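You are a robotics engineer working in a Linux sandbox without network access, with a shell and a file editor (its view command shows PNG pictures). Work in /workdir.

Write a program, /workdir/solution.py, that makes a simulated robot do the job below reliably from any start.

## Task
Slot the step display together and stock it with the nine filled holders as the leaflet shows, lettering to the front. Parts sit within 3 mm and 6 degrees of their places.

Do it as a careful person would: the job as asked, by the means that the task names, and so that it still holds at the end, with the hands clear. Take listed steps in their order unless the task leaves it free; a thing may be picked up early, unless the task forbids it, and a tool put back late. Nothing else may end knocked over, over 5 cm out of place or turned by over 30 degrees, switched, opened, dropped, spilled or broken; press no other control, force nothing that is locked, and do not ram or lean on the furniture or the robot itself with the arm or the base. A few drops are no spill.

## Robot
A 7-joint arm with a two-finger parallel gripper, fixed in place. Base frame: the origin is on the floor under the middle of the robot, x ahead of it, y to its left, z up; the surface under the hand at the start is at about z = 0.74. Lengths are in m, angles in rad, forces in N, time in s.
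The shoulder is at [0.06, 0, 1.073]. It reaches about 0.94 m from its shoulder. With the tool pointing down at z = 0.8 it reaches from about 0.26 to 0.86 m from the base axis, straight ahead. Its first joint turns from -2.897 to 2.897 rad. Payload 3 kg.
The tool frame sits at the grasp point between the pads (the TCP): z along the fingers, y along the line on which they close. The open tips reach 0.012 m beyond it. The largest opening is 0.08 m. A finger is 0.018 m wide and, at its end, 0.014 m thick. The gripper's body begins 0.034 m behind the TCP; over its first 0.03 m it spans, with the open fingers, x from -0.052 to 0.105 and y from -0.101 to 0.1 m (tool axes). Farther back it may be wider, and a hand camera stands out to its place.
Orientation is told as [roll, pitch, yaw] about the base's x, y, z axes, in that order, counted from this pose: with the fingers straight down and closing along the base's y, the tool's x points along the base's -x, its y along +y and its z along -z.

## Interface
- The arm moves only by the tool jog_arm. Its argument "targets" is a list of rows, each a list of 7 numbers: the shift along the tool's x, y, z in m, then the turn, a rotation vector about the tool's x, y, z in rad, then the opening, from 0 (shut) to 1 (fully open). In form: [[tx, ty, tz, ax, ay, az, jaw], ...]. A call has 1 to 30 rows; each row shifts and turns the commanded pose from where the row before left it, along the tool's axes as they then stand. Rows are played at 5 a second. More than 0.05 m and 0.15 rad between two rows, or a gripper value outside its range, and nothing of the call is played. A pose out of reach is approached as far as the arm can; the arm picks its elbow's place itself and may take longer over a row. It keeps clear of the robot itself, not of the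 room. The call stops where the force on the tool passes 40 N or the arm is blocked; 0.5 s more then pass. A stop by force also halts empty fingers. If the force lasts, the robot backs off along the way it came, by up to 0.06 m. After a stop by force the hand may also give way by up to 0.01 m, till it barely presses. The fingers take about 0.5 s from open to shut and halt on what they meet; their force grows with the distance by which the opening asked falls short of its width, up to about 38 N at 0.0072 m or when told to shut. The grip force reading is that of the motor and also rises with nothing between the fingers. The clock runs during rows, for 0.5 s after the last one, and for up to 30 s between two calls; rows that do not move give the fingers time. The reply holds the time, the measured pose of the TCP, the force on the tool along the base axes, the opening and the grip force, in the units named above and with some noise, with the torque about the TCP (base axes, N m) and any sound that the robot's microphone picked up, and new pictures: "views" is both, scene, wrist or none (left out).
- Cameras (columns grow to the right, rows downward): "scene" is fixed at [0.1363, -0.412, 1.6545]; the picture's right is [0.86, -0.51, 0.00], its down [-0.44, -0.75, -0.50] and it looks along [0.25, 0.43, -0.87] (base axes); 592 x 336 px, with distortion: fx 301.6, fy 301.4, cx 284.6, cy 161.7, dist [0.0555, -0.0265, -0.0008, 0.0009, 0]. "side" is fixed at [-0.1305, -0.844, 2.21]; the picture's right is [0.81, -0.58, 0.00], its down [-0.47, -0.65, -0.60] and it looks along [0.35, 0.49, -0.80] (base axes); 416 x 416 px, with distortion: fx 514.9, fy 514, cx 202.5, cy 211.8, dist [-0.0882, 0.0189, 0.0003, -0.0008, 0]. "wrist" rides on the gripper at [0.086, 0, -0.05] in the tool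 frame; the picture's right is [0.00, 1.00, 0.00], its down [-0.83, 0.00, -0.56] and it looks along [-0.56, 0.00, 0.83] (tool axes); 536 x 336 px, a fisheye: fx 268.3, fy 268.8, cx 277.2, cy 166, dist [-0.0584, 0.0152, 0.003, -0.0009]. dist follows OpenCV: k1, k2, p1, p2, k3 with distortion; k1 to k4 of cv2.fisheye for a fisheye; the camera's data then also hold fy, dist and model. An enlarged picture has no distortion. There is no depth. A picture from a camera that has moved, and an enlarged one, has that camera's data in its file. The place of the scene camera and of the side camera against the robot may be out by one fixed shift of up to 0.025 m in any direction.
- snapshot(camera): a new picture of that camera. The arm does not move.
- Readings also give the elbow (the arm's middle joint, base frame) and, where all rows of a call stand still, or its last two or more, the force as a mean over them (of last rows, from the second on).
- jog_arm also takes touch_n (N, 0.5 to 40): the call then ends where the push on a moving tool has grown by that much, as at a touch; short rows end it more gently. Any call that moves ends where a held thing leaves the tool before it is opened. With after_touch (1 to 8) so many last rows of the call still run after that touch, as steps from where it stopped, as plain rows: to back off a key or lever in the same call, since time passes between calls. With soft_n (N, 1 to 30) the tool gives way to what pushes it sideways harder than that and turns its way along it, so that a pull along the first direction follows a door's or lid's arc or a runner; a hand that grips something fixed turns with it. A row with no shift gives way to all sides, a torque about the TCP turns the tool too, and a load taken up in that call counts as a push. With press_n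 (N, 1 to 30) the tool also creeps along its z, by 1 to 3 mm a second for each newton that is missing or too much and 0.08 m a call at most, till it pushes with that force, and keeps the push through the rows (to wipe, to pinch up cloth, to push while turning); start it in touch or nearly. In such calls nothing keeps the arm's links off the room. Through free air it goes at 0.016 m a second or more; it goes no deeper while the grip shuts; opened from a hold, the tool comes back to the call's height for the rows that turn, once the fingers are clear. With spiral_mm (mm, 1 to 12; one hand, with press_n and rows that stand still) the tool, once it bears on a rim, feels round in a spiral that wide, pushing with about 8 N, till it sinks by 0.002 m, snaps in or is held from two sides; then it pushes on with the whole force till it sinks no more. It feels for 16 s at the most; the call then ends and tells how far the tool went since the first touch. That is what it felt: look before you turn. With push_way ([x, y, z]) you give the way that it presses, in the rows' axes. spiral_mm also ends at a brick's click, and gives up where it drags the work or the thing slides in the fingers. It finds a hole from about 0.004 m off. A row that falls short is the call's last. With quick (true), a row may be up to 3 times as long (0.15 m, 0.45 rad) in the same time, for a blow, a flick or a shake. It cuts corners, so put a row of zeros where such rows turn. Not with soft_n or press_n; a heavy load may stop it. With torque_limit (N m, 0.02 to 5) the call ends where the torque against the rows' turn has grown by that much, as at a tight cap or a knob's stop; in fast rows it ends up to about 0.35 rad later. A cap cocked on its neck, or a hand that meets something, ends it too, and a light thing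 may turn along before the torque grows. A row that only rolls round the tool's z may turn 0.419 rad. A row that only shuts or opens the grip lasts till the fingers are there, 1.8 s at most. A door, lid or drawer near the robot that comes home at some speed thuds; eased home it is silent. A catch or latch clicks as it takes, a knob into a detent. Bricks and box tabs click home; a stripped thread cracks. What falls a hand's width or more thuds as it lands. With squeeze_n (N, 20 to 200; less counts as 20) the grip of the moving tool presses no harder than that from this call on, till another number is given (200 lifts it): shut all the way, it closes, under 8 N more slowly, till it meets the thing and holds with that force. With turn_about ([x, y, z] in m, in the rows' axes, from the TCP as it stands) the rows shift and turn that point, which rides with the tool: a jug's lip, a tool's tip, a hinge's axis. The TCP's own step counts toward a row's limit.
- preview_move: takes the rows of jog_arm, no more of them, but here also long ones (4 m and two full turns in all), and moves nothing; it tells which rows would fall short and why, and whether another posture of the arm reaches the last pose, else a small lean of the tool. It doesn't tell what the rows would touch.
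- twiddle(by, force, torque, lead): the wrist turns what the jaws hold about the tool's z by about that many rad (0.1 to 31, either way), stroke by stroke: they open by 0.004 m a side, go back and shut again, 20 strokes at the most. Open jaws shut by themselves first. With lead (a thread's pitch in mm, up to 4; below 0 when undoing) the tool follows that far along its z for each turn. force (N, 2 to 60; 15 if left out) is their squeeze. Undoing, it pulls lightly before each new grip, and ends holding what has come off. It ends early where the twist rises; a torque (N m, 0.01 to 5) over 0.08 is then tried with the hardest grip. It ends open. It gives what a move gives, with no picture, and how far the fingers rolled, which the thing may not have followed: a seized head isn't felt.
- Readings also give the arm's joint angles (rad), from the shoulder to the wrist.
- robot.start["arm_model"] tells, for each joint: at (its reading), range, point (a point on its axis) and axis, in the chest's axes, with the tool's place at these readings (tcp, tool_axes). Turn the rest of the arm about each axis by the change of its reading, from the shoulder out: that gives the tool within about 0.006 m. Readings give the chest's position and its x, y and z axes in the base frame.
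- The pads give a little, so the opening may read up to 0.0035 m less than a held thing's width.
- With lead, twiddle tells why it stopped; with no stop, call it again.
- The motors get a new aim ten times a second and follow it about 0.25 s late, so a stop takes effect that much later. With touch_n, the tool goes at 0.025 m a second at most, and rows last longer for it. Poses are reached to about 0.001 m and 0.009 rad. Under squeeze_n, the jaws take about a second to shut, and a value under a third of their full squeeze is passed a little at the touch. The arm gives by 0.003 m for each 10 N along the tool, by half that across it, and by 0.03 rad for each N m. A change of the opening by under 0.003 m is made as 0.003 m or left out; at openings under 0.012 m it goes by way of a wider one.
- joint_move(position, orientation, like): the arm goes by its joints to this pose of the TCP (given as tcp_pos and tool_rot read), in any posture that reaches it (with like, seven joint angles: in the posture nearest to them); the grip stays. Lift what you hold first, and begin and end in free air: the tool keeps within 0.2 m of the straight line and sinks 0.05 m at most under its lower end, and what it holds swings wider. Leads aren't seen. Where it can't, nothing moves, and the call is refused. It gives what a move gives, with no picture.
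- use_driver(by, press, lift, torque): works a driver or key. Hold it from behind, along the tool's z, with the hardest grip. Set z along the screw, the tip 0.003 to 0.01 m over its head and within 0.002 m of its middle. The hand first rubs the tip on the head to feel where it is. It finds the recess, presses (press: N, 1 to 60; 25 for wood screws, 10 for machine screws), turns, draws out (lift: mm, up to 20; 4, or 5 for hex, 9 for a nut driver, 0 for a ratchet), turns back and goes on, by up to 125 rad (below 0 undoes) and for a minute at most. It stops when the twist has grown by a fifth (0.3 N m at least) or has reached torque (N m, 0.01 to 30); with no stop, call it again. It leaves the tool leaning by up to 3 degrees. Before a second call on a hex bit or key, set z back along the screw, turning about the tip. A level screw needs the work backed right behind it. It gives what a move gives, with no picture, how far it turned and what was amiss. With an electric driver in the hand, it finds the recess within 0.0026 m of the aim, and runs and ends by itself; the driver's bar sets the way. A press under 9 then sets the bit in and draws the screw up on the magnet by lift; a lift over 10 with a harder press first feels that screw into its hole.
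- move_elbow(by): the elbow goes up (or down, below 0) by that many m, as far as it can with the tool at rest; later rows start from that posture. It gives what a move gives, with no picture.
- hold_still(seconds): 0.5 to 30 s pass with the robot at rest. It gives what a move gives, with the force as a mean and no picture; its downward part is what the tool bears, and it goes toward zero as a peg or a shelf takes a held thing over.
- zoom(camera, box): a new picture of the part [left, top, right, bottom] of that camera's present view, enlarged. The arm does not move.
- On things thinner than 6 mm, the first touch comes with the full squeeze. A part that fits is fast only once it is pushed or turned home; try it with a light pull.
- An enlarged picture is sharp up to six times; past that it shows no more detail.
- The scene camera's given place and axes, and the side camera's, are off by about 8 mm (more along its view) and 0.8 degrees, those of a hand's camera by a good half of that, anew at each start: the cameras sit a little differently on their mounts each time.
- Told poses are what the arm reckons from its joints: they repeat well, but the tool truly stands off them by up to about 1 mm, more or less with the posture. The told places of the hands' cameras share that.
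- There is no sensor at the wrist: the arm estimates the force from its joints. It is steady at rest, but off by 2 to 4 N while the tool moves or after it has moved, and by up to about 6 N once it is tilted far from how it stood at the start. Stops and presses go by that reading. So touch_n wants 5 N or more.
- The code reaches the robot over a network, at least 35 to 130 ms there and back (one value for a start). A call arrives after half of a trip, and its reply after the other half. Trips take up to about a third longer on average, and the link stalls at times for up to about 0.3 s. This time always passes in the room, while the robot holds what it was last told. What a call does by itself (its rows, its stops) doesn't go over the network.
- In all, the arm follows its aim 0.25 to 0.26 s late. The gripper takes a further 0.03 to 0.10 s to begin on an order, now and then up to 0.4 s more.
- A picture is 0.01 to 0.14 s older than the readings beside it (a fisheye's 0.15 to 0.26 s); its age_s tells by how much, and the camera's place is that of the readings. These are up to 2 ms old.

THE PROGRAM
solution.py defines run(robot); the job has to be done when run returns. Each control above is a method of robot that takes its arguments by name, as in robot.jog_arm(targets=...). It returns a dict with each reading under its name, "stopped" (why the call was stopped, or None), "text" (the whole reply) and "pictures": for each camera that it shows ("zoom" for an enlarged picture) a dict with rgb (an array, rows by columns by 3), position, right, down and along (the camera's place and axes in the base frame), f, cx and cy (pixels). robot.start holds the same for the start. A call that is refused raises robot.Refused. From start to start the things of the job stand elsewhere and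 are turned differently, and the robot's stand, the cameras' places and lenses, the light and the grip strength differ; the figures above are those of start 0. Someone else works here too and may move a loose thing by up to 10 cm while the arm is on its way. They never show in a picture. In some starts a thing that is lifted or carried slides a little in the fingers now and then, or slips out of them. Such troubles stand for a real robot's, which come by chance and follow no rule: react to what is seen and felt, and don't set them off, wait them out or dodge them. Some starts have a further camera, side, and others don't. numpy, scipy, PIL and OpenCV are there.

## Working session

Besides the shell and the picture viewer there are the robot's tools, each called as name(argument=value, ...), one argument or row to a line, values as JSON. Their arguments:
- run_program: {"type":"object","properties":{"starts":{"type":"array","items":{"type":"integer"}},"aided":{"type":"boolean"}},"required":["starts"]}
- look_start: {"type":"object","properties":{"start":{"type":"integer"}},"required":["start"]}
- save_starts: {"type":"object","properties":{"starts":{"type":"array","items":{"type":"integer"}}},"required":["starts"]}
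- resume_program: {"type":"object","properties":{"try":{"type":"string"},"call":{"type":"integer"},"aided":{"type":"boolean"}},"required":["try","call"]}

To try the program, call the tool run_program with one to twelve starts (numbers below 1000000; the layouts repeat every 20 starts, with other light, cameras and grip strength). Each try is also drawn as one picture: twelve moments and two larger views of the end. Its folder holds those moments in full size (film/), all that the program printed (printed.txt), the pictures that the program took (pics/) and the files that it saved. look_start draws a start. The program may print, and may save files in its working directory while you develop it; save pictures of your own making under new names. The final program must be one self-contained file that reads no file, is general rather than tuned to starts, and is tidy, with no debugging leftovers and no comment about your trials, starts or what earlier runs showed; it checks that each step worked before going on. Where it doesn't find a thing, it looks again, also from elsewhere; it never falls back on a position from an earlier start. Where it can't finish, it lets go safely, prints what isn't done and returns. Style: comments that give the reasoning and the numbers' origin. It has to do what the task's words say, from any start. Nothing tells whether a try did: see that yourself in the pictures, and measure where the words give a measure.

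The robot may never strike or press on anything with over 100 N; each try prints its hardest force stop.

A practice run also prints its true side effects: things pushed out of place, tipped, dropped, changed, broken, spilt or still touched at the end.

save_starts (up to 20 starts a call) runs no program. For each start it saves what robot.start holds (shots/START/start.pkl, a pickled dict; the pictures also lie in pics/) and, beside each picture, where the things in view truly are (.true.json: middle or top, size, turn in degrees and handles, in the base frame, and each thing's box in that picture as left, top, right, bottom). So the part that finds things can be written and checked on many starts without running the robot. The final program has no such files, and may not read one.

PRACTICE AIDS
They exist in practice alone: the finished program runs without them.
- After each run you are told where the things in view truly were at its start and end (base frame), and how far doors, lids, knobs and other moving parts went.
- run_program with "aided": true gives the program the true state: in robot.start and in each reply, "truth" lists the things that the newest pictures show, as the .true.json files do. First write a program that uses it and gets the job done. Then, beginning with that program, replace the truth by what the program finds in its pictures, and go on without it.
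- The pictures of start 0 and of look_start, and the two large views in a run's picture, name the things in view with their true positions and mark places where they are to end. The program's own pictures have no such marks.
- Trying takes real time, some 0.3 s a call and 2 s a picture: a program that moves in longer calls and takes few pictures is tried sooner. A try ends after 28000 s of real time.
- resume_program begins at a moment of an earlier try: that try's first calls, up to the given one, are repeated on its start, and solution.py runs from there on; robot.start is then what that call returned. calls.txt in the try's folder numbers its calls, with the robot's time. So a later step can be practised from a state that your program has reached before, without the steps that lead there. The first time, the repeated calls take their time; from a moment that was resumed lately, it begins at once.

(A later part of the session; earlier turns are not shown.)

View /workdir/dev/o.png

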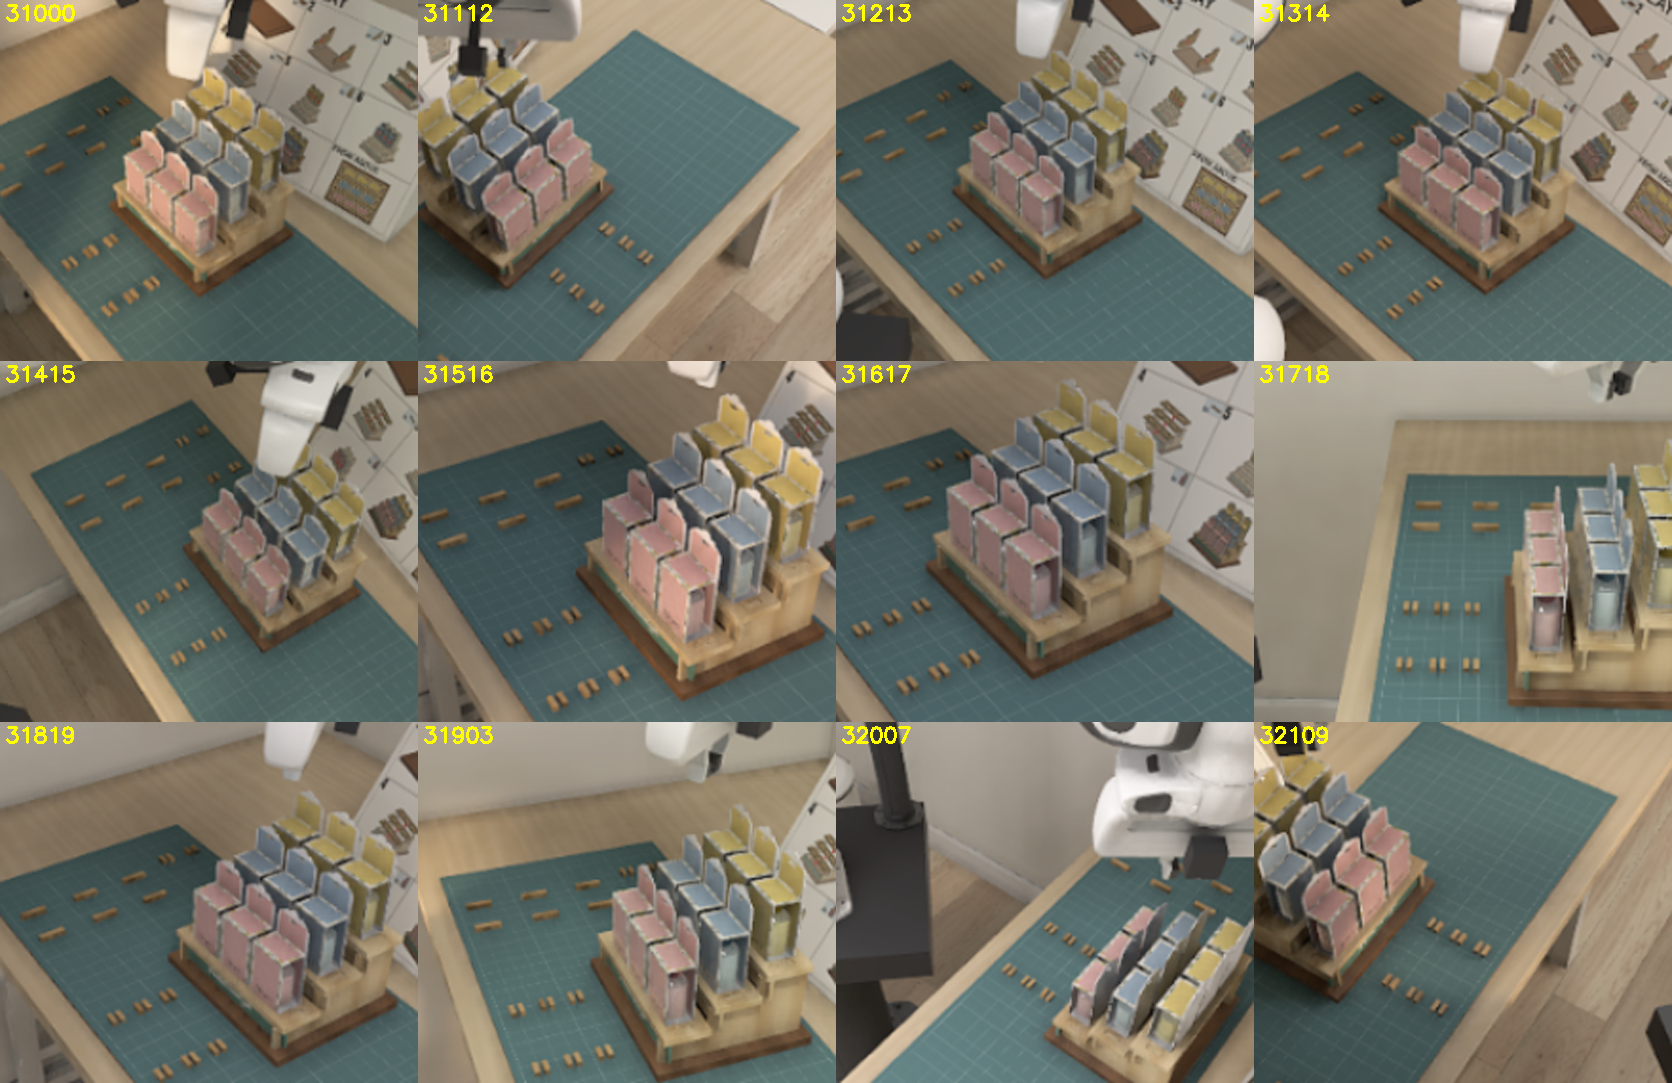

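```bash
cd /workdir && cat src/e_arm.py src/f_bench.py
```

```text
# --------------------------------------------------------------------- arm

SHOULDER = np.array([60.0, 0.0, 1073.0])
FULL_OPENING = 80.0
EASY_STRETCH = 690.0
# The hand camera's nominal mount, from the robot's data.
MOUNT = np.array([[0, -0.8271, -0.5621, 86.0],
                  [1, 0, 0, 0],
                  [0, -0.5621, 0.8271, -50.0],
                  [0, 0, 0, 1]])


class Setback(Exception):
    """A step didn't work; it can be tried again after a fresh look."""


class Slip(Setback):
    """The robot has felt a part leave its fingers."""


def bearing(position):
    return np.arctan2(position[1] - SHOULDER[1], position[0] - SHOULDER[0])


def wrist_angles(tool):
    """Roll, pitch and yaw, the yaw unwound the way the last joint must take it.

    That joint allows yaws of -2.08 to 3.65 from the arm's bearing, so the
    cut lies in the middle of the sector it can't pass.
    """
    roll, pitch, yaw = Rotation.from_matrix((tool @ FINGERS_DOWN)[:3, :3]).as_euler("xyz")
    cut = bearing(tool[:3, 3]) - 2.36
    return np.array([roll, pitch, cut + (yaw - cut) % (2 * np.pi)])


def stretch(tool):
    """Shoulder-to-wrist distance. The wrist is 207 behind the TCP and 88 aside."""
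    axis = tool[..., :3, 2]
    line = tool[..., :3, 3] - 207 * axis - SHOULDER
    return np.hypot((line * axis).sum(axis=-1), norm(np.cross(line, axis)) - 88)


def strain(tool):
    """0 for a comfortable pose, 1 at a limit of the arm.

    Upper arm and forearm span 200 to 719, and a straight elbow steers badly.
    """
    yaw = wrist_angles(tool)[2] - bearing(tool[:3, 3] - 207 * tool[:3, 2])
    return max(0.0, (stretch(tool) - EASY_STRETCH) / 26, (230 - stretch(tool)) / 30, (abs(yaw - 0.785) - 2.75) / 0.2)


def drawn_in(tool, limit):
    """The pose moved level towards the shoulder until the stretch is within the limit."""
    inward = -pose(turn=(0, 0, bearing(tool[:3, 3])))[:3, 0]
    for _ in range(3):
        tool = pose(inward * max(stretch(tool) - limit, 0)) @ tool
    return tool


def backed_off(tool, height):
    """The pose raised by a height, within the plane of the pads."""
    across = tool[:3, 1]
    return pose(height * ((0, 0, 1) - across[2] * across) / max(1 - across[2] ** 2, 0.4)) @ tool


def between(first, last, step):
    """Tool poses from after the first to the last, within a row's limits."""
    start, end = (np.r_[tool[:3, 3], wrist_angles(tool)] for tool in (first, last))
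    change = end - start
    count = int(np.ceil(max(norm(change[:3]) / step, norm(change[3:]) / 0.12, 1) - 1e-6))
    return [tool_pose(position, yaw, pitch, roll)
            for *position, roll, pitch, yaw in np.linspace(start, end, count + 1)[1:]]


class Arm:
    """Absolute moves on top of jog_arm, and pictures from the hand camera."""

    def __init__(self, robot):
        self.robot = robot
        self.camera_error, self.cast = np.eye(4), np.zeros(2)
        self.shift_bias, self.turn_bias = np.zeros(3), np.zeros(3)
        self.reply = robot.hold_still(seconds=0.5)
        self.settled = True
        self.wide = self.glance()
        self.opening = self.gap

    @property
    def gap(self):
        return 1000 * self.reply["finger_gap"]

    @property
    def tool(self):
        """The measured TCP pose, made to agree with the hand camera's readings."""
        roll, pitch, yaw = self.reply["tool_rot"]
        position = 1000 * np.array(self.reply["tcp_pos"]) + self.shift_bias
        return pose(position, self.turn_bias) @ tool_pose((0, 0, 0), yaw, pitch, roll)

    @property
    def wound_up(self):
        """Under an upright upper arm, joints 1 and 3 can wind up against each other; so can 5 and 7."""
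        joints = np.array(self.reply["joint angles"])
        slack = abs(joints[:, None] - self.robot.start["arm_model"]["range"]).min(axis=1)
        return abs(joints[2]) > 1.4 or slack[[0, 4, 6]].min() < 0.02

    def way(self, goals, step):
        way = [self.tool]
        for goal in goals:
            way += between(way[-1], goal, step)
        return way

    def rows(self, way):
        scale = np.array([1e-3] * 3 + [1] * 3)
        return [[*(difference(a, b) * scale).tolist(), min(self.opening / FULL_OPENING, 1.0)]
                for a, b in zip(way, way[1:])]

    def reaches(self, *goals):
        """Whether the arm could go through the goals from where it is."""
        way = self.way(goals, 200.0)
        stride = len(way) // 20 + 1
        kept = [tool for index, tool in enumerate(way)
                if index % stride == 0 or any(np.allclose(tool, goal) for goal in goals)]
        text = self.robot.preview_move(targets=self.rows(kept))["text"]
        note("   preview", text[:200].replace("\n", " "))  #D
        return "every row is in reach" in text

    def go(self, *goals, step=40.0, rest=0, **options):
        """Move through the goals, step mm a row. Tells whether it ended at an expected touch."""
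        way = self.way(goals, step)
        rows = self.rows(way + [way[-1]] * rest)
        self.settled = False
        for first in range(0, len(rows), 30):
            self.reply = self.robot.jog_arm(targets=rows[first:first + 30], **options)
            stop = self.reply["stopped"]
            if stop and "as much as was asked" in stop:
                return True
            if stop:
                raise (Slip if "left the tool" in stop else Setback)(stop.split(";")[0])
            if "out of reach" in self.reply["text"]:
                raise Setback("a pose is out of reach")
        return False

    def unwind(self, tool):
        """Go by the joints to a pose, in the posture with the elbow up and the other joints straight."""
        self.reply = self.robot.joint_move(position=(tool[:3, 3] / 1000).tolist(),
                                           orientation=wrist_angles(tool).tolist(),
                                           like=[float(bearing(tool[:3, 3])), -0.4, 0, 2.5, 0, 1.05, 0])
        self.settled = False

    def rise(self, height, **options):
        return self.go(raised(self.tool, height), **options)

    def align(self, place, tolerance, carried=np.eye(4)):
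        """Bring a frame that the tool carries to a place, within a tolerance on each axis.

        The arm leaves out shifts under 1 mm and turns under 0.009 rad, but
        makes them as part of a larger move; so each correction comes down
        from above, and where the tool has to turn, with a twist and from
        the front, where a shelf has room for that.
        """
        for attempt in range(30):
            miss = difference(self.tool @ carried, place)
            wide = abs(miss) > np.array(tolerance) * (1 + 0.05 * attempt)
            note("   align", miss * U)  #D
            if not wide.any():
                return
            # Half of a small miss is the chance of the last landing.
            shift, turn = (part * (0.5 if norm(part) < least else 1.0)
                           for part, least in ((miss[:3], 1.5), (miss[3:], 0.012)))
            turning = wide[3:].any()
            goal = self.tool @ carried @ pose(shift, turn * turning)
            detour = raised(goal @ pose((-4 * turning, 0, 0), (0, 0, 0.025 * turning)), 3)
            self.go(detour @ inverse(carried), goal @ inverse(carried), step=10, rest=1)
        raise Setback("the arm doesn't come to rest on its aim")

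    def set_opening(self, opening):
        self.opening = opening
        return self.go(rest=2)

    def picture(self, shot):
        picture = Picture(shot, self.camera_error, gap=self.gap)
        picture.tool, picture.cast = picture.told @ inverse(MOUNT), self.cast
        measured = self.tool
        self.shift_bias += picture.tool[:3, 3] - measured[:3, 3]
        self.turn_bias += Rotation.from_matrix(picture.tool[:3, :3] @ measured[:3, :3].T).as_rotvec()
        return picture

    def settle(self):
        """Pictures are older than the readings, so they are taken at rest."""
        for _ in range(0 if self.settled else 4):
            before, self.reply = self.tool, self.robot.hold_still(seconds=0.5)
            change = difference(before, self.tool)
            if norm(change[:3]) < 0.7 and norm(change[3:]) < 0.004:
                break
            note("   unsettled", change * U)  #D
        self.settled = True

    def glance(self):
        self.settle()
        return self.picture(self.robot.snapshot(camera="wrist")["pictures"]["wrist"])

    def look(self, points, margin=8):
        """An enlarged picture that frames the points."""
        self.settle()
        size = np.array(self.wide.rgb.shape[1::-1])
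        pixels = self.wide.project(points, self.tool @ MOUNT @ self.camera_error)
        low = np.clip(pixels.min(axis=0) - margin, 0, size - 40)
        high = np.clip(pixels.max(axis=0) + margin, low + 40, size)
        box = [int(value) for value in (*low, *high)]
        return self.picture(self.robot.zoom(camera="wrist", box=box)["pictures"]["zoom"])


def viewpoint(target, distance, yaw, pitch):
    """The tool pose that sees the target in the part of the view clear of the fingers.

    That is 0.42 rad from the tool's z. Where the arm is too short, the view
    is taken flatter, which brings the wrist in.
    """
    sight = np.array([-np.sin(0.42), 0, np.cos(0.42)])
    for change in sorted(np.arange(-1.0, 1.01, 0.05), key=abs):
        tool = tool_pose(target, yaw, pitch + change) @ pose(-MOUNT[:3, 3] - distance * sight)
        if strain(tool) < 0.35:
            return tool
    return None


# ------------------------------------------------------------------- bench

HALF_TURN = pose(turn=(0, 0, np.pi))
KIT = {SHELF: 3, RAIL: 3, HOLDER: 9, PANEL: 2}     # the easiest to spot first
# From close by, a true fit has a support of 0.65 or more, and a chance one
# 0.5 at the most. From far off, thin edges blur and a true fit may have less.
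SEEN, GLIMPSED = 0.56, 0.44
RESTING = (5, 5, 0.5, 0.004, 0.004, 0.1)     # spread of a part that stands level
TOUCH_N = 7.0           # the force reading wanders by up to 4 N


def ring(middle, radius):
    angles = np.arange(12) * np.pi / 6
    return middle + radius * np.c_[np.cos(angles), np.sin(angles), 0 * angles]


@functools.lru_cache
def hand_outline(opening):
    return outline([*hand_boxes(opening), *BEHIND_LENS])


def hand_fits(tool, opening, parts, margin):
    """Whether the hand keeps clear of the parts."""
    boxes = np.array([*hand_boxes(opening), *BEHIND_LENS])
    edges = transform(tool, hand_outline(opening))
    return not any(inside(transform(inverse(part.pose), edges), part.shape.boxes, margin).any()
                   or inside(transform(inverse(tool) @ part.pose, part.shape.outline), boxes, margin).any()
                   for part in parts if norm(part.middle - tool[:3, 3]) < 350)


def cheapest_way(costs, heights, first, last):
    """The cells of the cheapest way across a grid of stages, rows and columns.

    A step costs its length, the climb (in cells) included, times the cell's cost.
    """
    index, graph = np.arange(costs.size).reshape(costs.shape), 0
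    for move in itertools.product((0, 1), (-1, 0, 1), (-1, 0, 1)):
        here = index[tuple(slice(max(-by, 0), size - max(by, 0)) for by, size in zip(move, index.shape))].ravel()
        there = here + np.dot(move, index.strides) // index.itemsize
        length = norm(move) + abs(heights.flat[there] - heights.flat[here])
        graph = graph + csr_matrix((length * costs.flat[there], (here, there)), (costs.size, costs.size))
    before = dijkstra(graph, indices=index[first], return_predecessors=True)[1]
    way = [index[last]]
    while before[way[-1]] >= 0:
        way.append(before[way[-1]])
    return np.unravel_index(way[::-1], costs.shape)


class Bench:
    """What is on the mat, and how to look at it and move over it."""

    def __init__(self, robot):
        self.robot, self.arm = robot, Arm(robot)
        self.mat, self.base, self.parts = None, None, []
        self.lost = []                          # parts to be looked for, as last seen
        self.held, self.grip = None, None       # a part, and its pose in the tool frame

    @property
    def floor(self):
        return self.base.pose[2, 3] - BASE_THICKNESS if self.base else MAT_Z

    @property
    def seated(self):
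        return [part for part in self.parts if part.seat]

    @property
    def loose(self):
        return [part for part in self.parts if part.shape in KIT and not part.seat]

    def without(self, *parts):
        return [other for other in self.parts if other not in parts]

    def lose(self, part):
        self.parts, part.seat = self.without(part), None
        self.lost.append(part)

    def on_mat(self, points, margin):
        return (abs(transform(inverse(self.mat), points)[..., :2]) < np.divide(MAT_SIZE, 2) - margin).all(axis=-1)

    def mat_grid(self, spacing, border):
        axes = [np.arange(-side / 2 - border, side / 2 + border, spacing) for side in MAT_SIZE]
        cells = np.stack(np.meshgrid(*axes, [0], indexing="ij"), axis=-1)[:, :, 0]
        return transform(at_height(self.mat, 0), cells)

    def draw_back(self):
        """Rise as far as the joints allow, and take the arm's everyday posture high over the table."""
        arm, clear = self.arm, backed_off(self.arm.tool, 30)
        angle, limit = bearing(clear[:3, 3]), max(stretch(arm.tool), EASY_STRETCH)
        home = tool_pose(SHOULDER + (400 * np.cos(angle), 400 * np.sin(angle), 30), angle)
        note("!! draw back", arm.reply["joint angles"]) if arm.wound_up else 0  #D
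        for goal in [*(at_height(clear, max(clear[2, 3], self.floor + height)) for height in (0, 150, 300)), home]:
            with contextlib.suppress(Setback):
                arm.go(drawn_in(goal, limit), step=25)
        arm.unwind(home)

    def travel(self, goal):
        """Up, across and down with 20 to spare, pausing at the corners so that they aren't cut."""
        if self.arm.wound_up:
            self.draw_back()
        relief = Relief(self.parts + self.lost, self.floor, 20)
        hand = np.vstack([hand_outline(0), hand_outline(FULL_OPENING)])

        def clear_height(tool):
            return tool[2, 3] + 20 - relief.gaps(transform(tool, hand)).min()

        start, goal = self.arm.tool, at_height(goal, max(goal[2, 3], clear_height(goal)))
        limit = max(stretch(start), stretch(goal), EASY_STRETCH)
        height = max(clear_height(drawn_in(tool, limit)) for tool in [start, *between(start, goal, 20)])
        up, over = (at_height(tool, max(height, tool[2, 3])) for tool in (start, goal))
        limit = max(stretch(up), stretch(over), EASY_STRETCH)
        self.arm.go(up, up, *(drawn_in(tool, limit) for tool in between(up, over, 36)), over, goal)

    def carry(self, goal):
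        """Bring the loaded tool over a goal by the way on which the load would fall least far.

        The load keeps 4 further above things than it can slide down, which is 20 at most.
        """
        start, shape, others = self.arm.tool, self.held.shape, self.without(self.held)
        middle = transform(self.grip, shape.middle)
        load = transform(self.grip, shape.outline) - middle
        hand, slide = hand_outline(self.arm.gap) - middle, np.clip(12 - middle[2] - load[:, 2].min(), 4, 20)
        grid = self.mat_grid(10, 100)
        exact, widened = Relief(others, self.floor), Relief(others, self.floor, 10)
        stages = [pose(-tool[:3, 3]) @ tool for tool in [start, *between(start, goal, np.inf)]]
        heights, costs = np.zeros((2, len(stages), *grid.shape[:2]))
        limit = max(stretch(start), stretch(goal), EASY_STRETCH)
        for stage, height, cost in zip(stages, heights, costs):
            height[:] = np.maximum(*(spare - widened.gaps(grid[:, :, None] + transform(stage, points)).min(axis=2)
                                     for points, spare in ((load, slide + 4), (hand, 10))))
            fall = height + exact.gaps(grid[:, :, None] + transform(stage, load) * (1, 1, 0)).max(axis=2)
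            tools = np.tile(stage @ pose(-middle), (*height.shape, 1, 1))
            tools[..., :3, 3] += grid + height[..., None] * (0, 0, 1)
            cost[:] = (fall + transform(stage, load)[:, 2].min() + 100 * ~self.on_mat(grid, 30)
                       + 100 * np.maximum(stretch(tools) - limit, 0))
        first, last = (np.unravel_index(norm((grid - transform(tool, middle))[..., :2]).argmin(), grid.shape[:2])
                       for tool in (start, goal))
        cells = cheapest_way(costs, heights / 10, (0, *first), (len(stages) - 1, *last))
        way = [pose(grid[row, column]) @ stages[stage] @ pose(-middle) for stage, row, column in zip(*cells)]
        levels = heights[cells] + [tool[2, 3] for tool in way]
        levels[[0, -1]] = np.maximum(levels[[0, -1]], (start[2, 3], goal[2, 3]))
        # The way climbs before it goes on, and has no dips.
        levels = np.minimum(np.maximum.accumulate(levels), np.maximum.accumulate(levels[::-1])[::-1])
        way = map(at_height, [start, *way[1:-1], goal], maximum_filter(levels, 3))
        note("  carry", len(levels), levels.max() - self.floor)  #D
        self.arm.go(*way, at_height(goal, levels[-1]), step=20)

    def lower(self, goal):
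        """Down among the parts, slowly enough to stop at a touch."""
        if self.arm.go(goal, step=5, touch_n=TOUCH_N):
            raise Setback("something is in the way")

    def aim_at(self, target, distance, yaw, pitch):
        tool = viewpoint(target, distance, yaw, pitch)
        if tool is not None:
            self.travel(tool)

    def view(self, target, radius, distance, yaw, pitch):
        self.aim_at(target, distance, yaw, pitch)
        return self.arm.look(ring(target, radius))

    def find_mat(self):
        """Roughly from the first pictures or from a sweep, then from right above it."""
        rough = best(find_mat([Picture(shot, np.eye(4))]) for shot in self.robot.start["pictures"].values())
        sweep = [SHOULDER * (1, 1, 0) + (480 * np.cos(angle), 480 * np.sin(angle), MAT_Z)
                 for angle in (0, -1, 0.4, 1.4)]
        for target in [rough.middle] * int(rough.support > 0.4) + sweep:
            for _ in range(2):
                self.aim_at(target, 470, bearing(target), 0.35)
                found = find_mat([self.arm.glance()])
                if found.support > 0.7 and norm(found.middle - target) < 100:
                    self.mat = found.pose
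                    return
                if found.support < 0.4:
                    break
                target = found.middle
        raise Setback("the mat with the parts isn't in sight")

    def overview(self, retry):
        """Steep and slanting pictures of the whole mat; on a retry, from other places."""
        rows, distance = ((240, 0, -240), 430) if retry < 2 else ((300, 100, -100, -300), 350)
        yaw = heading(self.mat) + (0, 0.3, -0.3)[retry % 3]
        return [self.view(transform(self.mat, (0, y, 10)), 210, distance, yaw, pitch)
                for index, y in enumerate(rows) for pitch in (0.0, 0.5)[::(-1) ** index]]

    def find_base(self, pictures):
        """Find the bare base and calibrate the hand camera on it."""
        fits = []
        for picture in pictures:
            matches = Plan([picture], self.mat, np.add(MAT_SIZE, 30), 4.0).matches(BASE, standing(BASE, MAT_Z))
            fits += [locate(match, [picture], [], (8, 8, 14, 0, 0, 0.03), (20, 20, 20, 0.01, 0.01, 0.05))
                     for match in itertools.islice(distinct(matches, 20), 3) if match.support > 0.28]
        if not fits:
            raise Setback("the base isn't in sight")
        found = best(fits).pose
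        yaw = heading(found) + np.pi * (found[:3, 0] @ self.mat[:3, 0] < 0)
        base = Part(BASE, pose(found[:3, 3], (0, 0, yaw)))
        middle = base.pose[:3, 3]
        # Opposite yaws reveal the camera's shift, differing distances its tilt.
        views = [self.view(middle, 135, distance, bearing(middle) + yaw, pitch)
                 for yaw, pitch, distance in ((-1.57, 0, 360), (-1.57, 0.55, 300), (0, 0, 240),
                                              (1.57, 0.55, 300), (1.57, 0, 360), (3.1, 0.4, 330))]
        if not calibrate(base, pictures + views, self.arm.camera_error):
            raise Setback("the base isn't seen clearly")
        self.arm.cast += np.median(tints(base, [box((-80, 80), (-80, 80), (0.1, 0.1))], pictures, []), axis=0) - BROWN
        self.base, mat = base, find_mat(pictures)
        self.mat = at_height(mat.pose if mat.support > 0.8 else self.mat, self.floor)
        self.parts = [base, Part(LEAFLET, self.mat)]

    def fit_display(self, members, pictures, span, spread, pivot=None):
        """The base's pose as these members of the display show it."""
        whole = joined([(part.shape, part.seat.pose[:3, 3] if part.seat else np.zeros(3)) for part in members])
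        return locate(Part(whole, self.base.pose), pictures, self.without(*members), span, spread, pivot)

    def follow_display(self, pictures):
        """The base lies loose on the mat: see whether it has been moved, and where to."""
        members = [self.base] + [part for part in self.seated if part.shape in (PANEL, SHELF)]
        before = copy.copy(self.base)
        for reach in (8, 110, 20, 8):
            found = self.fit_display(members, pictures, (reach, reach, 0, 0, 0, reach / 200), RESTING)
            self.base.pose = pose((*found.pose[:2, 3], before.pose[2, 3]), (0, 0, heading(found.pose)))
            note("  display", reach, found.support, difference(before.pose, found.pose) * U)  #D
            if reach == 8 and found.support > GLIMPSED:
                break
        # A small change may as well be the arm's own error in this posture.
        if found.support < GLIMPSED or norm(self.base.corners - before.corners).max() < 2:
            self.base.pose = before.pose
        for part in self.seated:
            part.pose = self.base.pose @ part.seat.pose
        return found.support > GLIMPSED

    def identify(self, ways, pictures):
        """Choose among fits of one part, put its front to the front and name its colour."""
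        if ways[0].shape is HOLDER:
            for way in ways:
                way.colour, agreement = read_holder(way, pictures, self.parts)
                # White card in the shade looks much like blue. Nothing stands on its header.
                way.support += (0.03 if way.colour == "blue" else 0.2) * (agreement - 0.5) - 0.2 * (way.tilt > 2.4)
            return best(ways)
        # The few edges of a shelf's underside fit its top as well.
        part = max(ways, key=lambda way: way.support + 0.07 * way.pose[2, 2] * (way.shape is SHELF))
        if part.shape.symmetric and part.pose[:3, 1] @ self.base.pose[:3, 1] < 0:
            part.pose = part.pose @ HALF_TURN
        green = part.shape is RAIL and tints(part, RAIL_FACES, pictures, self.parts)[:, 0].sum() < 0
        part.colour = "green" if green else "plain"
        return part

    def survey(self, pictures):
        """Find the parts that haven't been seen yet: first those that are plain to see, then the rest."""
        plan = Plan(pictures, self.mat, np.add(MAT_SIZE, 180), 2.0)
        doubtful, known = [], self.loose
        for shape in filter(self.missing, KIT):
            matches = plan.matches(shape, standing(shape, self.floor + RACK_HEIGHT * (shape is SHELF)))
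            for match in itertools.islice(distinct(filter(self.vacant, matches), 8), self.missing(shape) + 12):
                ways = [match.pose, match.pose @ HALF_TURN][:1 + (shape is HOLDER)]
                part = self.identify([locate(Part(shape, way), pictures, self.parts, (3, 3, 0, 0, 0, 0.04), RESTING)
                                      for way in ways], pictures)
                note("  found", shape.name, part.colour, match.support, part.support, difference(self.base.pose, part.pose))  #D
                (self.parts if part.support > SEEN else doubtful).append(part)
                if not self.missing(shape):
                    break
        for part in sorted(doubtful, key=lambda part: -part.support):
            if part.support > GLIMPSED and self.missing(part.shape) and self.vacant(part):
                self.parts.append(part)
        self.parts += [Part(RACKS[part.shape], at_height(part.pose, self.floor))
                       for part in self.loose if part.shape in RACKS and part not in known]

    def missing(self, shape):
        return KIT[shape] - sum(part.shape is shape for part in self.parts + self.lost)

    def vacant(self, match):
        return not any(overlapping(match, part) for part in self.parts)

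    def search(self, part, hints, spot, turn):
        """Look from four sides for a part that lies any way up near a spot, and again where it seems to be."""
        for radius in (150, 80):
            spot = np.r_[spot[:2], np.clip(spot[2], self.floor, self.floor + 60)]
            pictures = [self.view(spot, radius + 50, radius + 180, bearing(spot) + turn + yaw, pitch)
                        for yaw, pitch in ((-1.4, -0.05), (0, 0.42), (0, -0.1), (1.5, -0.05))]
            fits = find_fallen(part, [part.pose, *hints], pictures, self.parts, self.mat, spot, radius)
            part = self.identify(fits, pictures)
            note(" SEARCH", part.shape.name, part.colour, part.support, transform(inverse(self.base.pose), part.middle), part.pose[2, :3], part.middle)  #D
            if part.support < GLIMPSED:
                break
            spot = part.middle
        return part

    def face_lettering_forward(self, board):
        """Turn the name board's frame so that its front is the lettered face."""
        spots = np.stack(np.meshgrid([-2.0], np.arange(-80, 80, 0.5), np.arange(-20, -5, 1.0)), axis=-1)[:, 0]
        faces = []
        for way in (board.pose, board.pose @ HALF_TURN):
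            if way[2, 0] > 0.3:     # it faces down, so the other face decides
                faces.append(Part(RAIL, way, 0.1))
                continue
            picture = self.view(board.middle, 80, 160, heading(way), -0.15)
            red = np.log(picture.colours(picture.project(transform(way, spots)))[..., 0] + 10)
            # Letters make the face alternate from light to dark along its length.
            contrast = (gaussian_filter1d(red, 1, axis=0) - gaussian_filter1d(red, 12, axis=0)).std()
            faces.append(Part(RAIL, way, contrast))
            note(" lettering", contrast)  #D
            if contrast > 0.13:     # about 0.18 with letters, 0.05 without
                break
        board.pose = best(faces).pose
```

```bash
cd /workdir && cat src/g_handling.py
```

```text
# ---------------------------------------------------------------- handling

QUARTER = np.pi / 2
# The fingers open by this much more than they grip; by less where room is tight.
SPARE, TIGHT = 12.0, 5.0
STEEPEST = 1.3          # a tool that leans further brings the wrist down to the table
# Rails travel this far to the left. One that slips then lands with an end standing out
# from the other rails and the base, where the fingers get round it, 10 short of the shelves.
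RAIL_ASIDE = 48.0


class Handling:
    """How a kind of part is gripped and put in.

    grasps are tool poses in its frame and width is what the fingers close
    on. It goes in by depth, aimed within the tolerance, and at each of the
    offsets in turn where it doesn't go.
    """

    def __init__(self, grasps, width, depth, tolerance, offsets):
        self.grasps, self.width = grasps, width
        self.depth, self.tolerance, self.offsets = depth, tolerance, offsets


ACROSS = [(0, y) for y in (0, 0, 0.3, -0.3, 0, 0.55, -0.55, 0.2, -0.2, 0.8, -0.8, 1.1, -1.1)]
AROUND = [(0, 0)] * 2 + [(size * x, size * y) for size in (0.7, 1.4)
                         for x, y in ((0, 1), (0, -1), (1, 0), (-1, 0))]
# A panel is taken by its tall step and a rail by its top edge, with the camera
# looking along them; a shelf by the ribs either side of its middle pocket; a
# holder by its header. Slots have 0.35 of play a side and pockets 1, and the
# tolerances keep a part's ends within that.
HANDLING = {
    PANEL: Handling([tool_pose((56, 0, 72), 0, pitch) for pitch in (0.15, 0.3, 0.0, 0.45)], 6, 8,
                    (0.4, 0.13, 1.0, 0.005, 0.005, 0.0016), ACROSS),
    RAIL: Handling([tool_pose((0, -side * 25, z), side * QUARTER, 0.25) for z in (-9, 3) for side in (1, -1)], 4, 26,
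                   (0.3, 0.3, 1.0, 0.005, 0.006, 0.003), ACROSS),
    SHELF: Handling([tool_pose((0, 0, 8), 0)], 63, 8.5,
                    (0.35, 0.15, 1.0, 0.005, 0.008, 0.003), ACROSS),
    HOLDER: Handling([tool_pose((HEADER_X, 0, 112.5), side * QUARTER) for side in (1, -1)], 1, POCKET_DEPTH,
                     (0.3, 0.3, 1.0, 0.008, 0.008, 0.007), AROUND),
}
# Where a fallen part can be gripped: a point, the axis to close along and the width there.
HOLDS = {
    PANEL: [((56, 0, 74), 0, 56), ((56, 0, 84), 0, 56), ((20, 0, 25), 2, 66), ((-56, 0, 15.2), 2, 46.5),
            *(((x, 0, z), 1, 6) for x, z in ((56, 76), (0, 48), (74, 30), (0, 2), (-74, 15)))],
    RAIL: [((0, y, z), axis, width) for y in (0, 30, -30, 72, -72, 95, -95)
           for z, axis, width in ((-13, 0, 4), (-13, 2, 26), (-3, 0, 4))],
    SHELF: [((0, y, -4.5), 0, 54) for y in (0, 45, -45, 90, -90)] + [((x, 29, -4.5), 2, 9) for x in (-17, 17, -31, 31)],
    HOLDER: [((0, 0, 55), 0, 33), ((HEADER_X, 0, 97), 0, 1), ((0, 0, 55), 1, 51), ((7, 0, 55), 1, 51),
             *(((x, y, 37), 2, HOLDER_BODY) for x, y in ((-5, 0), (0, 15), (0, -15)))],
}
# The ways in which a part is put down: upright, or else so that it can be stood up next.
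ON_SIDE, ON_FACE = [(QUARTER, 0, 0), (-QUARTER, 0, 0)], [(0, QUARTER, 0), (0, -QUARTER, 0)]
LIES = {shape: [pose(turn=turn) for turn in [(0, 0, 0), *turns]] for shape, turns in
        ((PANEL, ON_SIDE), (RAIL, ON_FACE), (SHELF, ON_SIDE), (HOLDER, ON_SIDE + ON_FACE))}


def lean(tool):
    return np.arccos(np.clip(-tool[2, 2], -1, 1))


def underside(tool, width, spare=SPARE):
    """Points of the hand, shut on a width and opened. All but the fingers keep 6 in hand."""
    hand = np.vstack([hand_outline(width), hand_outline(width + spare)])
    return transform(tool, hand) - np.outer(hand[:, 2] <= -34, (0, 0, 6))


def rested(shape, lie, grip, width):
    """A held part's pose over the origin when let go in a lie, or None if the hand is in the way."""
    frame = lie @ pose(-shape.middle)
    frame = raised(frame, -transform(frame, shape.corners)[:, 2].min())
    tool = frame @ inverse(grip)
    if lean(tool) < STEEPEST and underside(tool, width)[:, 2].min() > -0.5:
        return frame
    return None


class Handler(Bench):
    """Taking parts, seeing how they are held, and putting them down."""

    def __init__(self, robot):
        super().__init__(robot)
        self.width = 0.0        # of the held part, between the pads
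        self.retry = 0          # setbacks since a part last went home

    def grasps(self, part, place, others):
        """The usual ways to take a part and bring it to a place, easiest first."""
        handling = HANDLING[part.shape]

        def effort(grasp):
            return max(strain(raised(frame @ grasp, lift)) for frame in (part.pose, place) for lift in (0, 60))

        return [grasp for grasp in sorted(handling.grasps, key=effort)
                if lean(tool := part.pose @ grasp) < 1 and abs(tool[2, 1]) < 0.6 and effort(grasp) < 1
                and underside(tool, handling.width)[:, 2].min() > self.floor + 0.8
                and all(hand_fits(tool, handling.width + spare, others, 1.5) for spare in (0, SPARE))
                and (part.shape is not RAIL or hand_fits(place @ grasp, handling.width + SPARE, others, 1.5))]

    def pick(self, part, grasp, width, spare=SPARE):
        arm, name = self.arm, part.shape.name
        clear = np.clip(part.corners[:, 2].max() - (part.pose @ grasp)[2, 3], -8, 30) + 20
        above = backed_off(part.pose @ grasp, clear + 10)
        self.travel(above)
        arm.set_opening(width + spare)
        self.lower(above)
        picture = arm.look(part.corners)
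        found = locate(part, [picture], self.parts, (6, 6, 0, 0, 0, 0.08), RESTING)
        note(" pick", found.support, difference(part.pose, found.pose) * U)  #D
        mistaken = (part.shape is HOLDER and part.tilt < 0.5
                    and read_holder(found, [picture], self.without(part))[0] != part.colour)
        if found.support < GLIMPSED + 0.04 or mistaken:
            self.lose(part)
            raise Setback(f"the {name} isn't where it was seen")
        part.pose = found.pose
        arm.align(backed_off(part.pose @ grasp, clear), (0.8, 0.5, 1, 0.01, 0.01, 0.007))
        arm.go(backed_off(arm.tool, (part.pose @ grasp - arm.tool)[2, 3]), step=4, touch_n=TOUCH_N)
        note(" down", difference(arm.tool, part.pose @ grasp) * U, arm.reply["force"])  #D
        if (arm.tool - part.pose @ grasp)[2, 3] > 2:
            self.lose(part)
            raise Setback(f"the fingers don't get round the {name}")
        self.held, self.grip, self.width = part, inverse(arm.tool) @ part.pose, width
        arm.set_opening(0)
        note(" shut", arm.gap, arm.reply["finger_force"], arm.reply["force"])  #D
        if not self.holding():
            self.lose(self.let_go())
            raise Setback(f"the fingers have missed the {name}")

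    def lift(self):
        """Lift the held part clear of the racks, and a rail from among the others also aside."""
        arm, others = self.arm, self.without(self.held)
        goal = raised(arm.tool, RACK_HEIGHT + 12)
        aside = pose(RAIL_ASIDE * self.mat[:3, 1]) @ goal
        load = inverse(self.mat) @ arm.tool @ self.grip
        if (self.held.shape is RAIL and abs(load[1, 1]) > 0.999 and abs(load[1, 3]) < 20 and load[2, 3] < 30
                and hand_fits(aside, self.width, others, 2)
                and Relief(others, self.floor, 4).gaps(transform(aside @ self.grip, RAIL.outline)).min() > 0):
            goal = aside
        arm.go(raised(arm.tool, 6), goal, step=14)

    def holding(self):
        """Empty fingers read 0; the thinnest thing, the very top of a header, reads 0.3."""
        return self.held is not None and self.arm.gap > 0.05

    def measure_grip(self, picture):
        """See where the held part is: it may have slid or swung between the pads. Tells whether it shows."""
        shape, tool, others = self.held.shape, picture.tool, self.without(self.held)
        doubt = 2.7 if shape is RAIL else 1.0       # a rail is seen edge-on

        def fit(start):
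            part = refine(Part(shape, start), [picture], others, tool, start, (0.5, 0.5, 0.5, 0.005, 0.006, 0.004))
            # A slide needs better proof than none; a swing or a slide towards the palm still better.
            change = difference(tool, part.pose @ inverse(self.grip))
            part.support -= (doubt * min(0.015 * norm(change[[0, 2]]), 0.03) + min(2 * abs(change[4]), 0.04)
                             + 0.006 * doubt ** 2 * max(-change[2] - 1, 0))
            return part

        found = unmoved = fit(tool @ self.grip)
        searches = [(0, (30, 0, 30, 0, 0, 0))]
        # A panel that is held by its edges may also sit askew.
        searches += [(0, (3, 0, 3, 0.15, 0, 0.15))] * (shape is PANEL and self.width > 10)
        searches += [(swing, (12, 0, 12, 0, 0.08, 0)) for swing in sorted(np.linspace(-0.6, 0.6, 9), key=abs)]
        for swing, span in searches:
            if swing and found is unmoved and found.support > 0.65:
                break
            rough = locate(Part(shape, tool @ pose(turn=(0, swing, 0)) @ self.grip), [picture], others,
                           span, (20, 0.5, 20, *np.add(span[3:], (0.005, 0.005, 0.004))), tool)
            # Along the line of sight one edge is easily taken for the next.
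            sight = rough.middle - picture.pose[:3, 3]
            found = best([found, *(fit(pose(shift * sight / norm(sight)) @ rough.pose) for shift in range(-6, 7, 2))])
        note("  grip", found.support, difference(tool, found.pose @ inverse(self.grip)) * U, self.arm.gap, "MOVED" * bool((abs(difference(tool, found.pose @ inverse(self.grip)) * U) > [2, 2, 2, 20, 20, 20]).any()))  #D
        if found.support < SEEN - 0.03 * doubt:
            return False
        self.held.pose, self.grip = found.pose, inverse(tool) @ found.pose
        return True

    def load_picture(self, *points):
        if not self.holding():
            raise Setback(f"the {self.held.shape.name} has left the fingers")
        load = transform(self.arm.tool @ self.grip, self.held.shape.corners)
        return self.arm.look(np.vstack([load, *points]), margin=40 if points else 25)

    def look_at_load(self, *points):
        """A picture of the held part and the points; it updates the grip."""
        picture = self.load_picture(*points)
        if not self.measure_grip(picture):
            raise Setback(f"the {self.held.shape.name} isn't held as it should be")
        return picture

    def let_go(self):
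        """The fingers first open just enough for the part to settle between them."""
        arm, width = self.arm, max(self.arm.gap, self.width)
        for spare in (3, SPARE):
            arm.set_opening(width + spare)
        part, self.held = self.held, None
        part.pose = arm.tool @ self.grip
        return part

    def withdraw(self):
        self.arm.go(backed_off(self.arm.tool, 45), step=15)


class Hold:
    """A way to grip a fallen part, and the grip that it gives once the fingers have shut."""

    def __init__(self, part, tool, width, spare, grip):
        self.tool, self.width, self.spare, self.grip = tool, width, spare, grip
        self.via = [backed_off(tool, height) for height in (80, 0, 80)]
        # A rail that is taken flat, by its edges, is then levered up between the pads.
        self.levers = part.shape is RAIL and abs(grip[2, 0]) > 0.8
        upright = inverse(tool_pose((0, 0, -3), -np.sign(grip[0, 1]) * QUARTER))
        self.last = (upright, HANDLING[RAIL].width) if self.levers else (grip, width)
        self.stands = rested(part.shape, np.eye(4), *self.last) is not None
        # A rail's place along its length shows by its near end, unless that is behind the camera.
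        self.blind = part.shape is RAIL and not self.levers and transform(grip, RAIL.corners)[:, 0].max() > MOUNT[0, 3]


class Rescuer(Handler):
    """Bringing fallen parts back to where they can be taken in the usual way."""

    def holds(self, part, others):
        """The ways to get the fingers round a part as it lies, the handiest first.

        Fingers that can't lean with the part close level, and so turn it
        level. After a setback the order is shuffled a little.
        """
        relief, random, found = Relief(others, self.floor, 2), np.random.default_rng(self.retry), []
        for (rank, (point, axis, width)), side in itertools.product(enumerate(HOLDS[part.shape]), (1, -1)):
            x, y, z = side * part.pose[:3, axis]
            if abs(z) > 0.72:
                continue
            frame, slope = pose(transform(part.pose, point), (0, 0, np.arctan2(-x, y))), np.arcsin(z)
            for turn, pitch in itertools.product([0, slope][:1 + (abs(z) > 0.02)], np.linspace(-1.2, 1.2, 17)):
                tool = frame @ pose(turn=(slope - turn, 0, 0)) @ tool_pose((0, 0, 0), 0, pitch)
                spare = min(TIGHT + round(abs(turn) * (30 if width < 10 else 10)), FULL_OPENING - width)
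                lift = max(0.8 - relief.gaps(underside(tool, width, spare)).min(), 0)
                tool = backed_off(tool, lift)
                # The pads' lowest corner has to get past the point.
                if lift > 12 * np.cos(pitch) + 9 * abs(np.sin(pitch)) - 0.5 or strain(raised(tool, 60)) > 0.9:
                    continue
                levelled = frame @ pose(turn=(-turn, 0, 0)) @ inverse(frame) @ part.pose
                hold = Hold(part, tool, width, spare, inverse(tool) @ levelled)
                effort = max(lean(tool), lean(inverse(hold.last[0]))) if hold.stands else lean(tool) + 3
                effort += 0.06 * rank + 2 * abs(turn) + 0.02 * lift + 0.3 * strain(tool) + 0.4 * hold.blind
                # A rail that is taken askew may snap flat between the pads.
                least = HANDLING[RAIL].width if part.shape is RAIL and turn else width
                found.append((effort + random.uniform(0, 0.7) * max(self.retry - 1, 0), least, hold))
        for _, least, hold in sorted(found, key=lambda entry: entry[0]):
            if hand_fits(hold.tool, least, others, 0) and all(
                    hand_fits(backed_off(hold.tool, height), hold.width + hold.spare, [part, *others], 0.4)
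                    for height in (0, 12, 30)):
                yield hold

    def blockers(self, part, movable):
        """The fewest parts that have to give way for the hand to get at a part, each with the room to leave free."""
        reliefs, options = {other: Relief([other], self.floor, 4) for other in movable}, []
        for hold in itertools.islice(self.holds(part, self.without(part, *movable)), 30):
            hand = underside(hold.tool, hold.width, hold.spare)
            room = Part(ELBOW_ROOM, pose(hold.tool[:3, 3], (0, 0, heading(self.mat))))
            if found := [(other, room) for other, relief in reliefs.items() if relief.gaps(hand).min() < 0]:
                options.append((2 * (not hold.stands) + len(found), found))
        return min(options, key=lambda option: option[0], default=(0, []))[1]

    def free_places(self, part, frame, grip, width, others, highest):
        """Poses on the mat, nearest first, where a part would rest firmly, with room for the hand."""
        shape = part.shape
        exact, widened = Relief(others, self.floor), Relief(others, self.floor, 6)
        size = np.ptp(transform(frame, shape.corners), axis=0)
        # What lies or falls flat may bridge battens; something tall needs level ground all round.
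        flat = size[2] < size[:2].min() / 4 or abs(frame[2, :3]).max() < 0.99
        needed, border = (0.01, 0) if flat else (1.0, 5)
        quadrant = np.array(list(itertools.product(*(np.linspace(min(5, side / 4), side / 2 + border, int(side / 8) + 2)
                                                     for side in size[:2]), [0])))
        sole = quadrant * np.array([(1, 1, 0), (1, -1, 0), (-1, 1, 0), (-1, -1, 0)])[:, None]
        places = []
        for yaw in heading(self.mat) + np.arange(12) * np.pi / 6:
            turn, spots = pose(turn=(0, 0, yaw)), self.mat_grid(9, 0).reshape(-1, 3)
            feet = spots[:, None, None] + transform(turn, sole)
            spots[:, 2] = -widened.gaps(feet).min(axis=(1, 2))
            borne = (exact.gaps(feet) + spots[:, 2, None, None] < 0.6).mean(axis=2).min(axis=1)
            spots = spots[(borne >= needed) & self.on_mat(feet, 8).all(axis=(1, 2)) & (spots[:, 2] < highest)]
            hand = underside(turn @ frame @ inverse(grip), width)
            hand[:, 2] = np.maximum(hand[:, 2], 0.5)
            places += [pose(spot) @ turn @ frame for spot in spots[widened.gaps(spots[:, None] + hand).min(axis=1) > 0]]
        # Should it fall over again, it is better off in the open.
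        roomy, start = Relief(others, self.floor, 30), part.corners

        def effort(place):
            corners = transform(place, shape.corners)
            crowded = roomy.gaps(transform(place, shape.outline[::8])).min() < -1
            return norm(corners - start).mean() + 2 * place[2, 3] + 100 * crowded - 60 * self.on_mat(corners, 40).all()

        return sorted(places, key=effort)

    def resting_place(self, part, grip, width, room, via=()):
        """Where to put a part down so that it can be taken on from there, or None.

        A plate that is held on edge, and can't be stood up, is let go
        leaning so that it falls flat. A panel doesn't stay standing when
        the pads leave its edges.
        """
        shape, (highest, obstacles) = part.shape, room
        others, lies = [*self.without(part), *obstacles], LIES[shape][shape is PANEL and width > 10:]
        tipped = max((tool_pose((0, 0, 0), 0, 0, roll) @ pose(-grip[:3, 3]) @ grip for roll in (0.4, -0.4)),
                     key=lambda lie: lie[2, 2])
        for lie in lies + [tipped] * (width < 10):
            frame = rested(shape, lie, grip, width)
            places = [] if frame is None else self.free_places(part, frame, grip, width, others, highest)
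            places = (Part(shape, place) for place in places if strain(raised(place @ inverse(grip), 30)) < 0.3)
            for there in itertools.islice(distinct(places, 45), 25):
                if there.tilt < 0.05:
                    usable = self.grasps(there, there.pose, others)
                else:
                    holds = itertools.islice(self.holds(there, others), 3)
                    usable = lie is tipped or any(hold.stands for hold in holds)
                tool = there.pose @ inverse(grip)
                if usable and self.arm.reaches(*via, raised(tool, 80), tool):
                    return there.pose
        return None

    def lay_on_rack(self):
        """Lay the held rail flat on an empty rack, with its notched edge standing out by 10.

        If it can, it lies 25 off the middle, as for the usual grasp.
        Returns the frame of the rack's edge, x pointing outwards.
        """
        arm, others = self.arm, self.without(self.held)
        relief = Relief(others, self.floor, 6)
        racks = sorted((part for part in others if part.shape is RACKS[RAIL]),
                       key=lambda rack: norm(rack.middle - self.mat[:3, 3]))
        for along, rack, side, face in itertools.product((-25, 0, 40, -40), racks, *[(np.eye(4), HALF_TURN)] * 2):
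            edge = rack.pose @ side @ pose(rack.shape.corners[-1] * (1, 0, 1))
            shift = pose((0, along * np.sign(self.grip[0, 1]), 0))
            place = edge @ pose((10 - 26, 0, 2), (0, -QUARTER, 0)) @ face @ shift
            tool = place @ inverse(self.grip)
            if (lean(tool) < 1 and strain(raised(tool, 40)) < 0.9 and hand_fits(tool, 32, others, 0.5)
                    and relief.gaps(transform(place, RAIL.outline)).min() > -1.5
                    and arm.reaches(raised(tool, 40), tool)):
                self.carry(raised(tool, 10))
                self.lower(raised(tool, 10))
                arm.align(raised(tool, 10), (2, 0.4, 1, 0.01, 0.01, 0.006))
                arm.rise((tool - arm.tool)[2, 3], step=3, touch_n=TOUCH_N)
                note(" laid", along, transform(inverse(self.base.pose), tool[:3, 3]), difference(tool, arm.tool) * U)  #D
                return edge
        raise Setback("there is no free rack on which to stand the rail up")

    def lever_up(self, grip, width):
        """Stand up a rail that is held flat, and end with this grip on it, moved along to the rack's middle.

        One finger tip, 7 from the rack, presses the rail's free edge down to
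        2 under the rack's top. The rail rises by 53 degrees between the
        pads, which then shut on it while that tip closes in on the rack.
        They let it settle on the mat, and take it again 5 higher up.
        """
        arm, edge = self.arm, self.lay_on_rack()
        yaw, lying = heading(arm.tool), arm.tool @ self.grip

        def tip_at(out, up):
            return tool_pose(transform(edge, (out - arm.opening / 2, 0, up + 12)), yaw)

        arm.set_opening(30)
        arm.rise(14, step=7)
        arm.align(tip_at(7, 8), (2, 0.4, 1, 0.01, 0.01, 0.01))
        arm.rise((tip_at(7, -2) - arm.tool)[2, 3], step=1.5, touch_n=TOUCH_N)
        arm.glance()  #D
        for arm.opening, out in [*zip(np.linspace(26, 10, 5), np.linspace(7, 6.5, 5)), (0, 2.5)]:
            with contextlib.suppress(Slip):     # it is meant to slip round
                arm.go(tip_at(out, -2), rest=3 * (arm.opening == 0))
        arm.set_opening(width + 3)
        arm.rise(5, step=5)
        arm.set_opening(0)
        self.grip, self.width = grip @ pose((0, -difference(lying, arm.tool)[1], 0)), width
        arm.glance()  #D
        note(" levered", arm.gap, arm.reply["force"])  #D
        self.lift()
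        self.look_at_load()

    def put_down(self, room):
        """Put the held part on free ground or, failing that, on whatever is under it."""
        arm, part = self.arm, self.held
        seen = self.measure_grip(self.load_picture())
        place = self.resting_place(part, self.grip, self.width, room)
        if place is not None:
            self.carry(place @ inverse(self.grip))
            seen = self.measure_grip(self.load_picture()) or seen
        # The finger tips stop short of the ground; a part that doesn't show goes down by touch.
        depth = Relief(self.without(part), self.floor).gaps(underside(arm.tool, self.width)).min() - 0.5
        if place is not None and seen:
            goal = place @ inverse(self.grip)
            goal = at_height(goal, max(goal[2, 3] - 1, arm.tool[2, 3] - depth))
            if not arm.go(raised(goal, 8), step=5, touch_n=TOUCH_N):
                arm.align(raised(goal, 8), (2, 2, 2, 0.015, 0.015, 0.015))
            depth = (arm.tool - goal)[2, 3]
        arm.rise(-depth, step=3, touch_n=TOUCH_N)
        note(" set down", seen, None if place is None else difference(place, arm.tool @ self.grip) * U, arm.reply["force"])  #D
        self.lose(self.let_go())
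        self.withdraw()

    def take_up(self, part, hold):
        arm, steep = self.arm, np.sign(part.pose[2, 2])
        grasp = inverse(part.pose) @ hold.tool
        self.pick(part, grasp, hold.width, hold.spare)
        self.grip = self.grip @ grasp @ hold.grip
        arm.rise(14, step=7)
        if part.shape is RAIL and arm.gap < 10 < hold.width:
            # It has snapped flat between the pads, its higher edge to the palm.
            grips = [self.grip @ pose(RAIL.middle, turn) @ pose(-RAIL.middle) for turn in ON_FACE]
            self.grip, self.width = min(grips, key=lambda grip: steep * grip[2, 2]), HANDLING[RAIL].width
            self.look_at_load()
        elif hold.levers:
            self.lever_up(*hold.last)
```

```bash
cd /workdir && ls runs/032_start31000/pics | grep png | grep -E '^2[5-9]' | tr '\n' ' '; echo; ls runs/032_start31112/pics | grep png | grep -E '^2[0-4]' | tr '\n' ' '; echo; ls runs/032_start31516/pics | grep png | grep -E '^(2[7-9]|30)' | tr '\n' ' '; echo; ls runs/032_start31213/pics | grep png | grep -E '^5[2-5]' | tr '\n' ' '; for s in 31000 31112 31516; do ls runs/032_start$s/pics | grep -c png; done
```

```text
252_zoom.png 265_zoom.png 270_zoom.png 275_zoom.png 281_zoom.png 286_zoom.png 290_zoom.png 294_zoom.png 299_zoom.png 
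200_zoom.png 205_zoom.png 211_zoom.png 216_zoom.png 221_zoom.png 224_zoom.png 228_zoom.png 235_zoom.png 240_zoom.png 245_zoom.png 
270_zoom.png 273_zoom.png 276_zoom.png 279_zoom.png 283_zoom.png 286_zoom.png 289_zoom.png 292_zoom.png 296_zoom.png 299_zoom.png 305_zoom.png 
521_zoom.png 526_zoom.png 532_zoom.png 535_zoom.png 540_zoom.png 545_zoom.png 550_zoom.png 555_zoom.png 142
140
193
```

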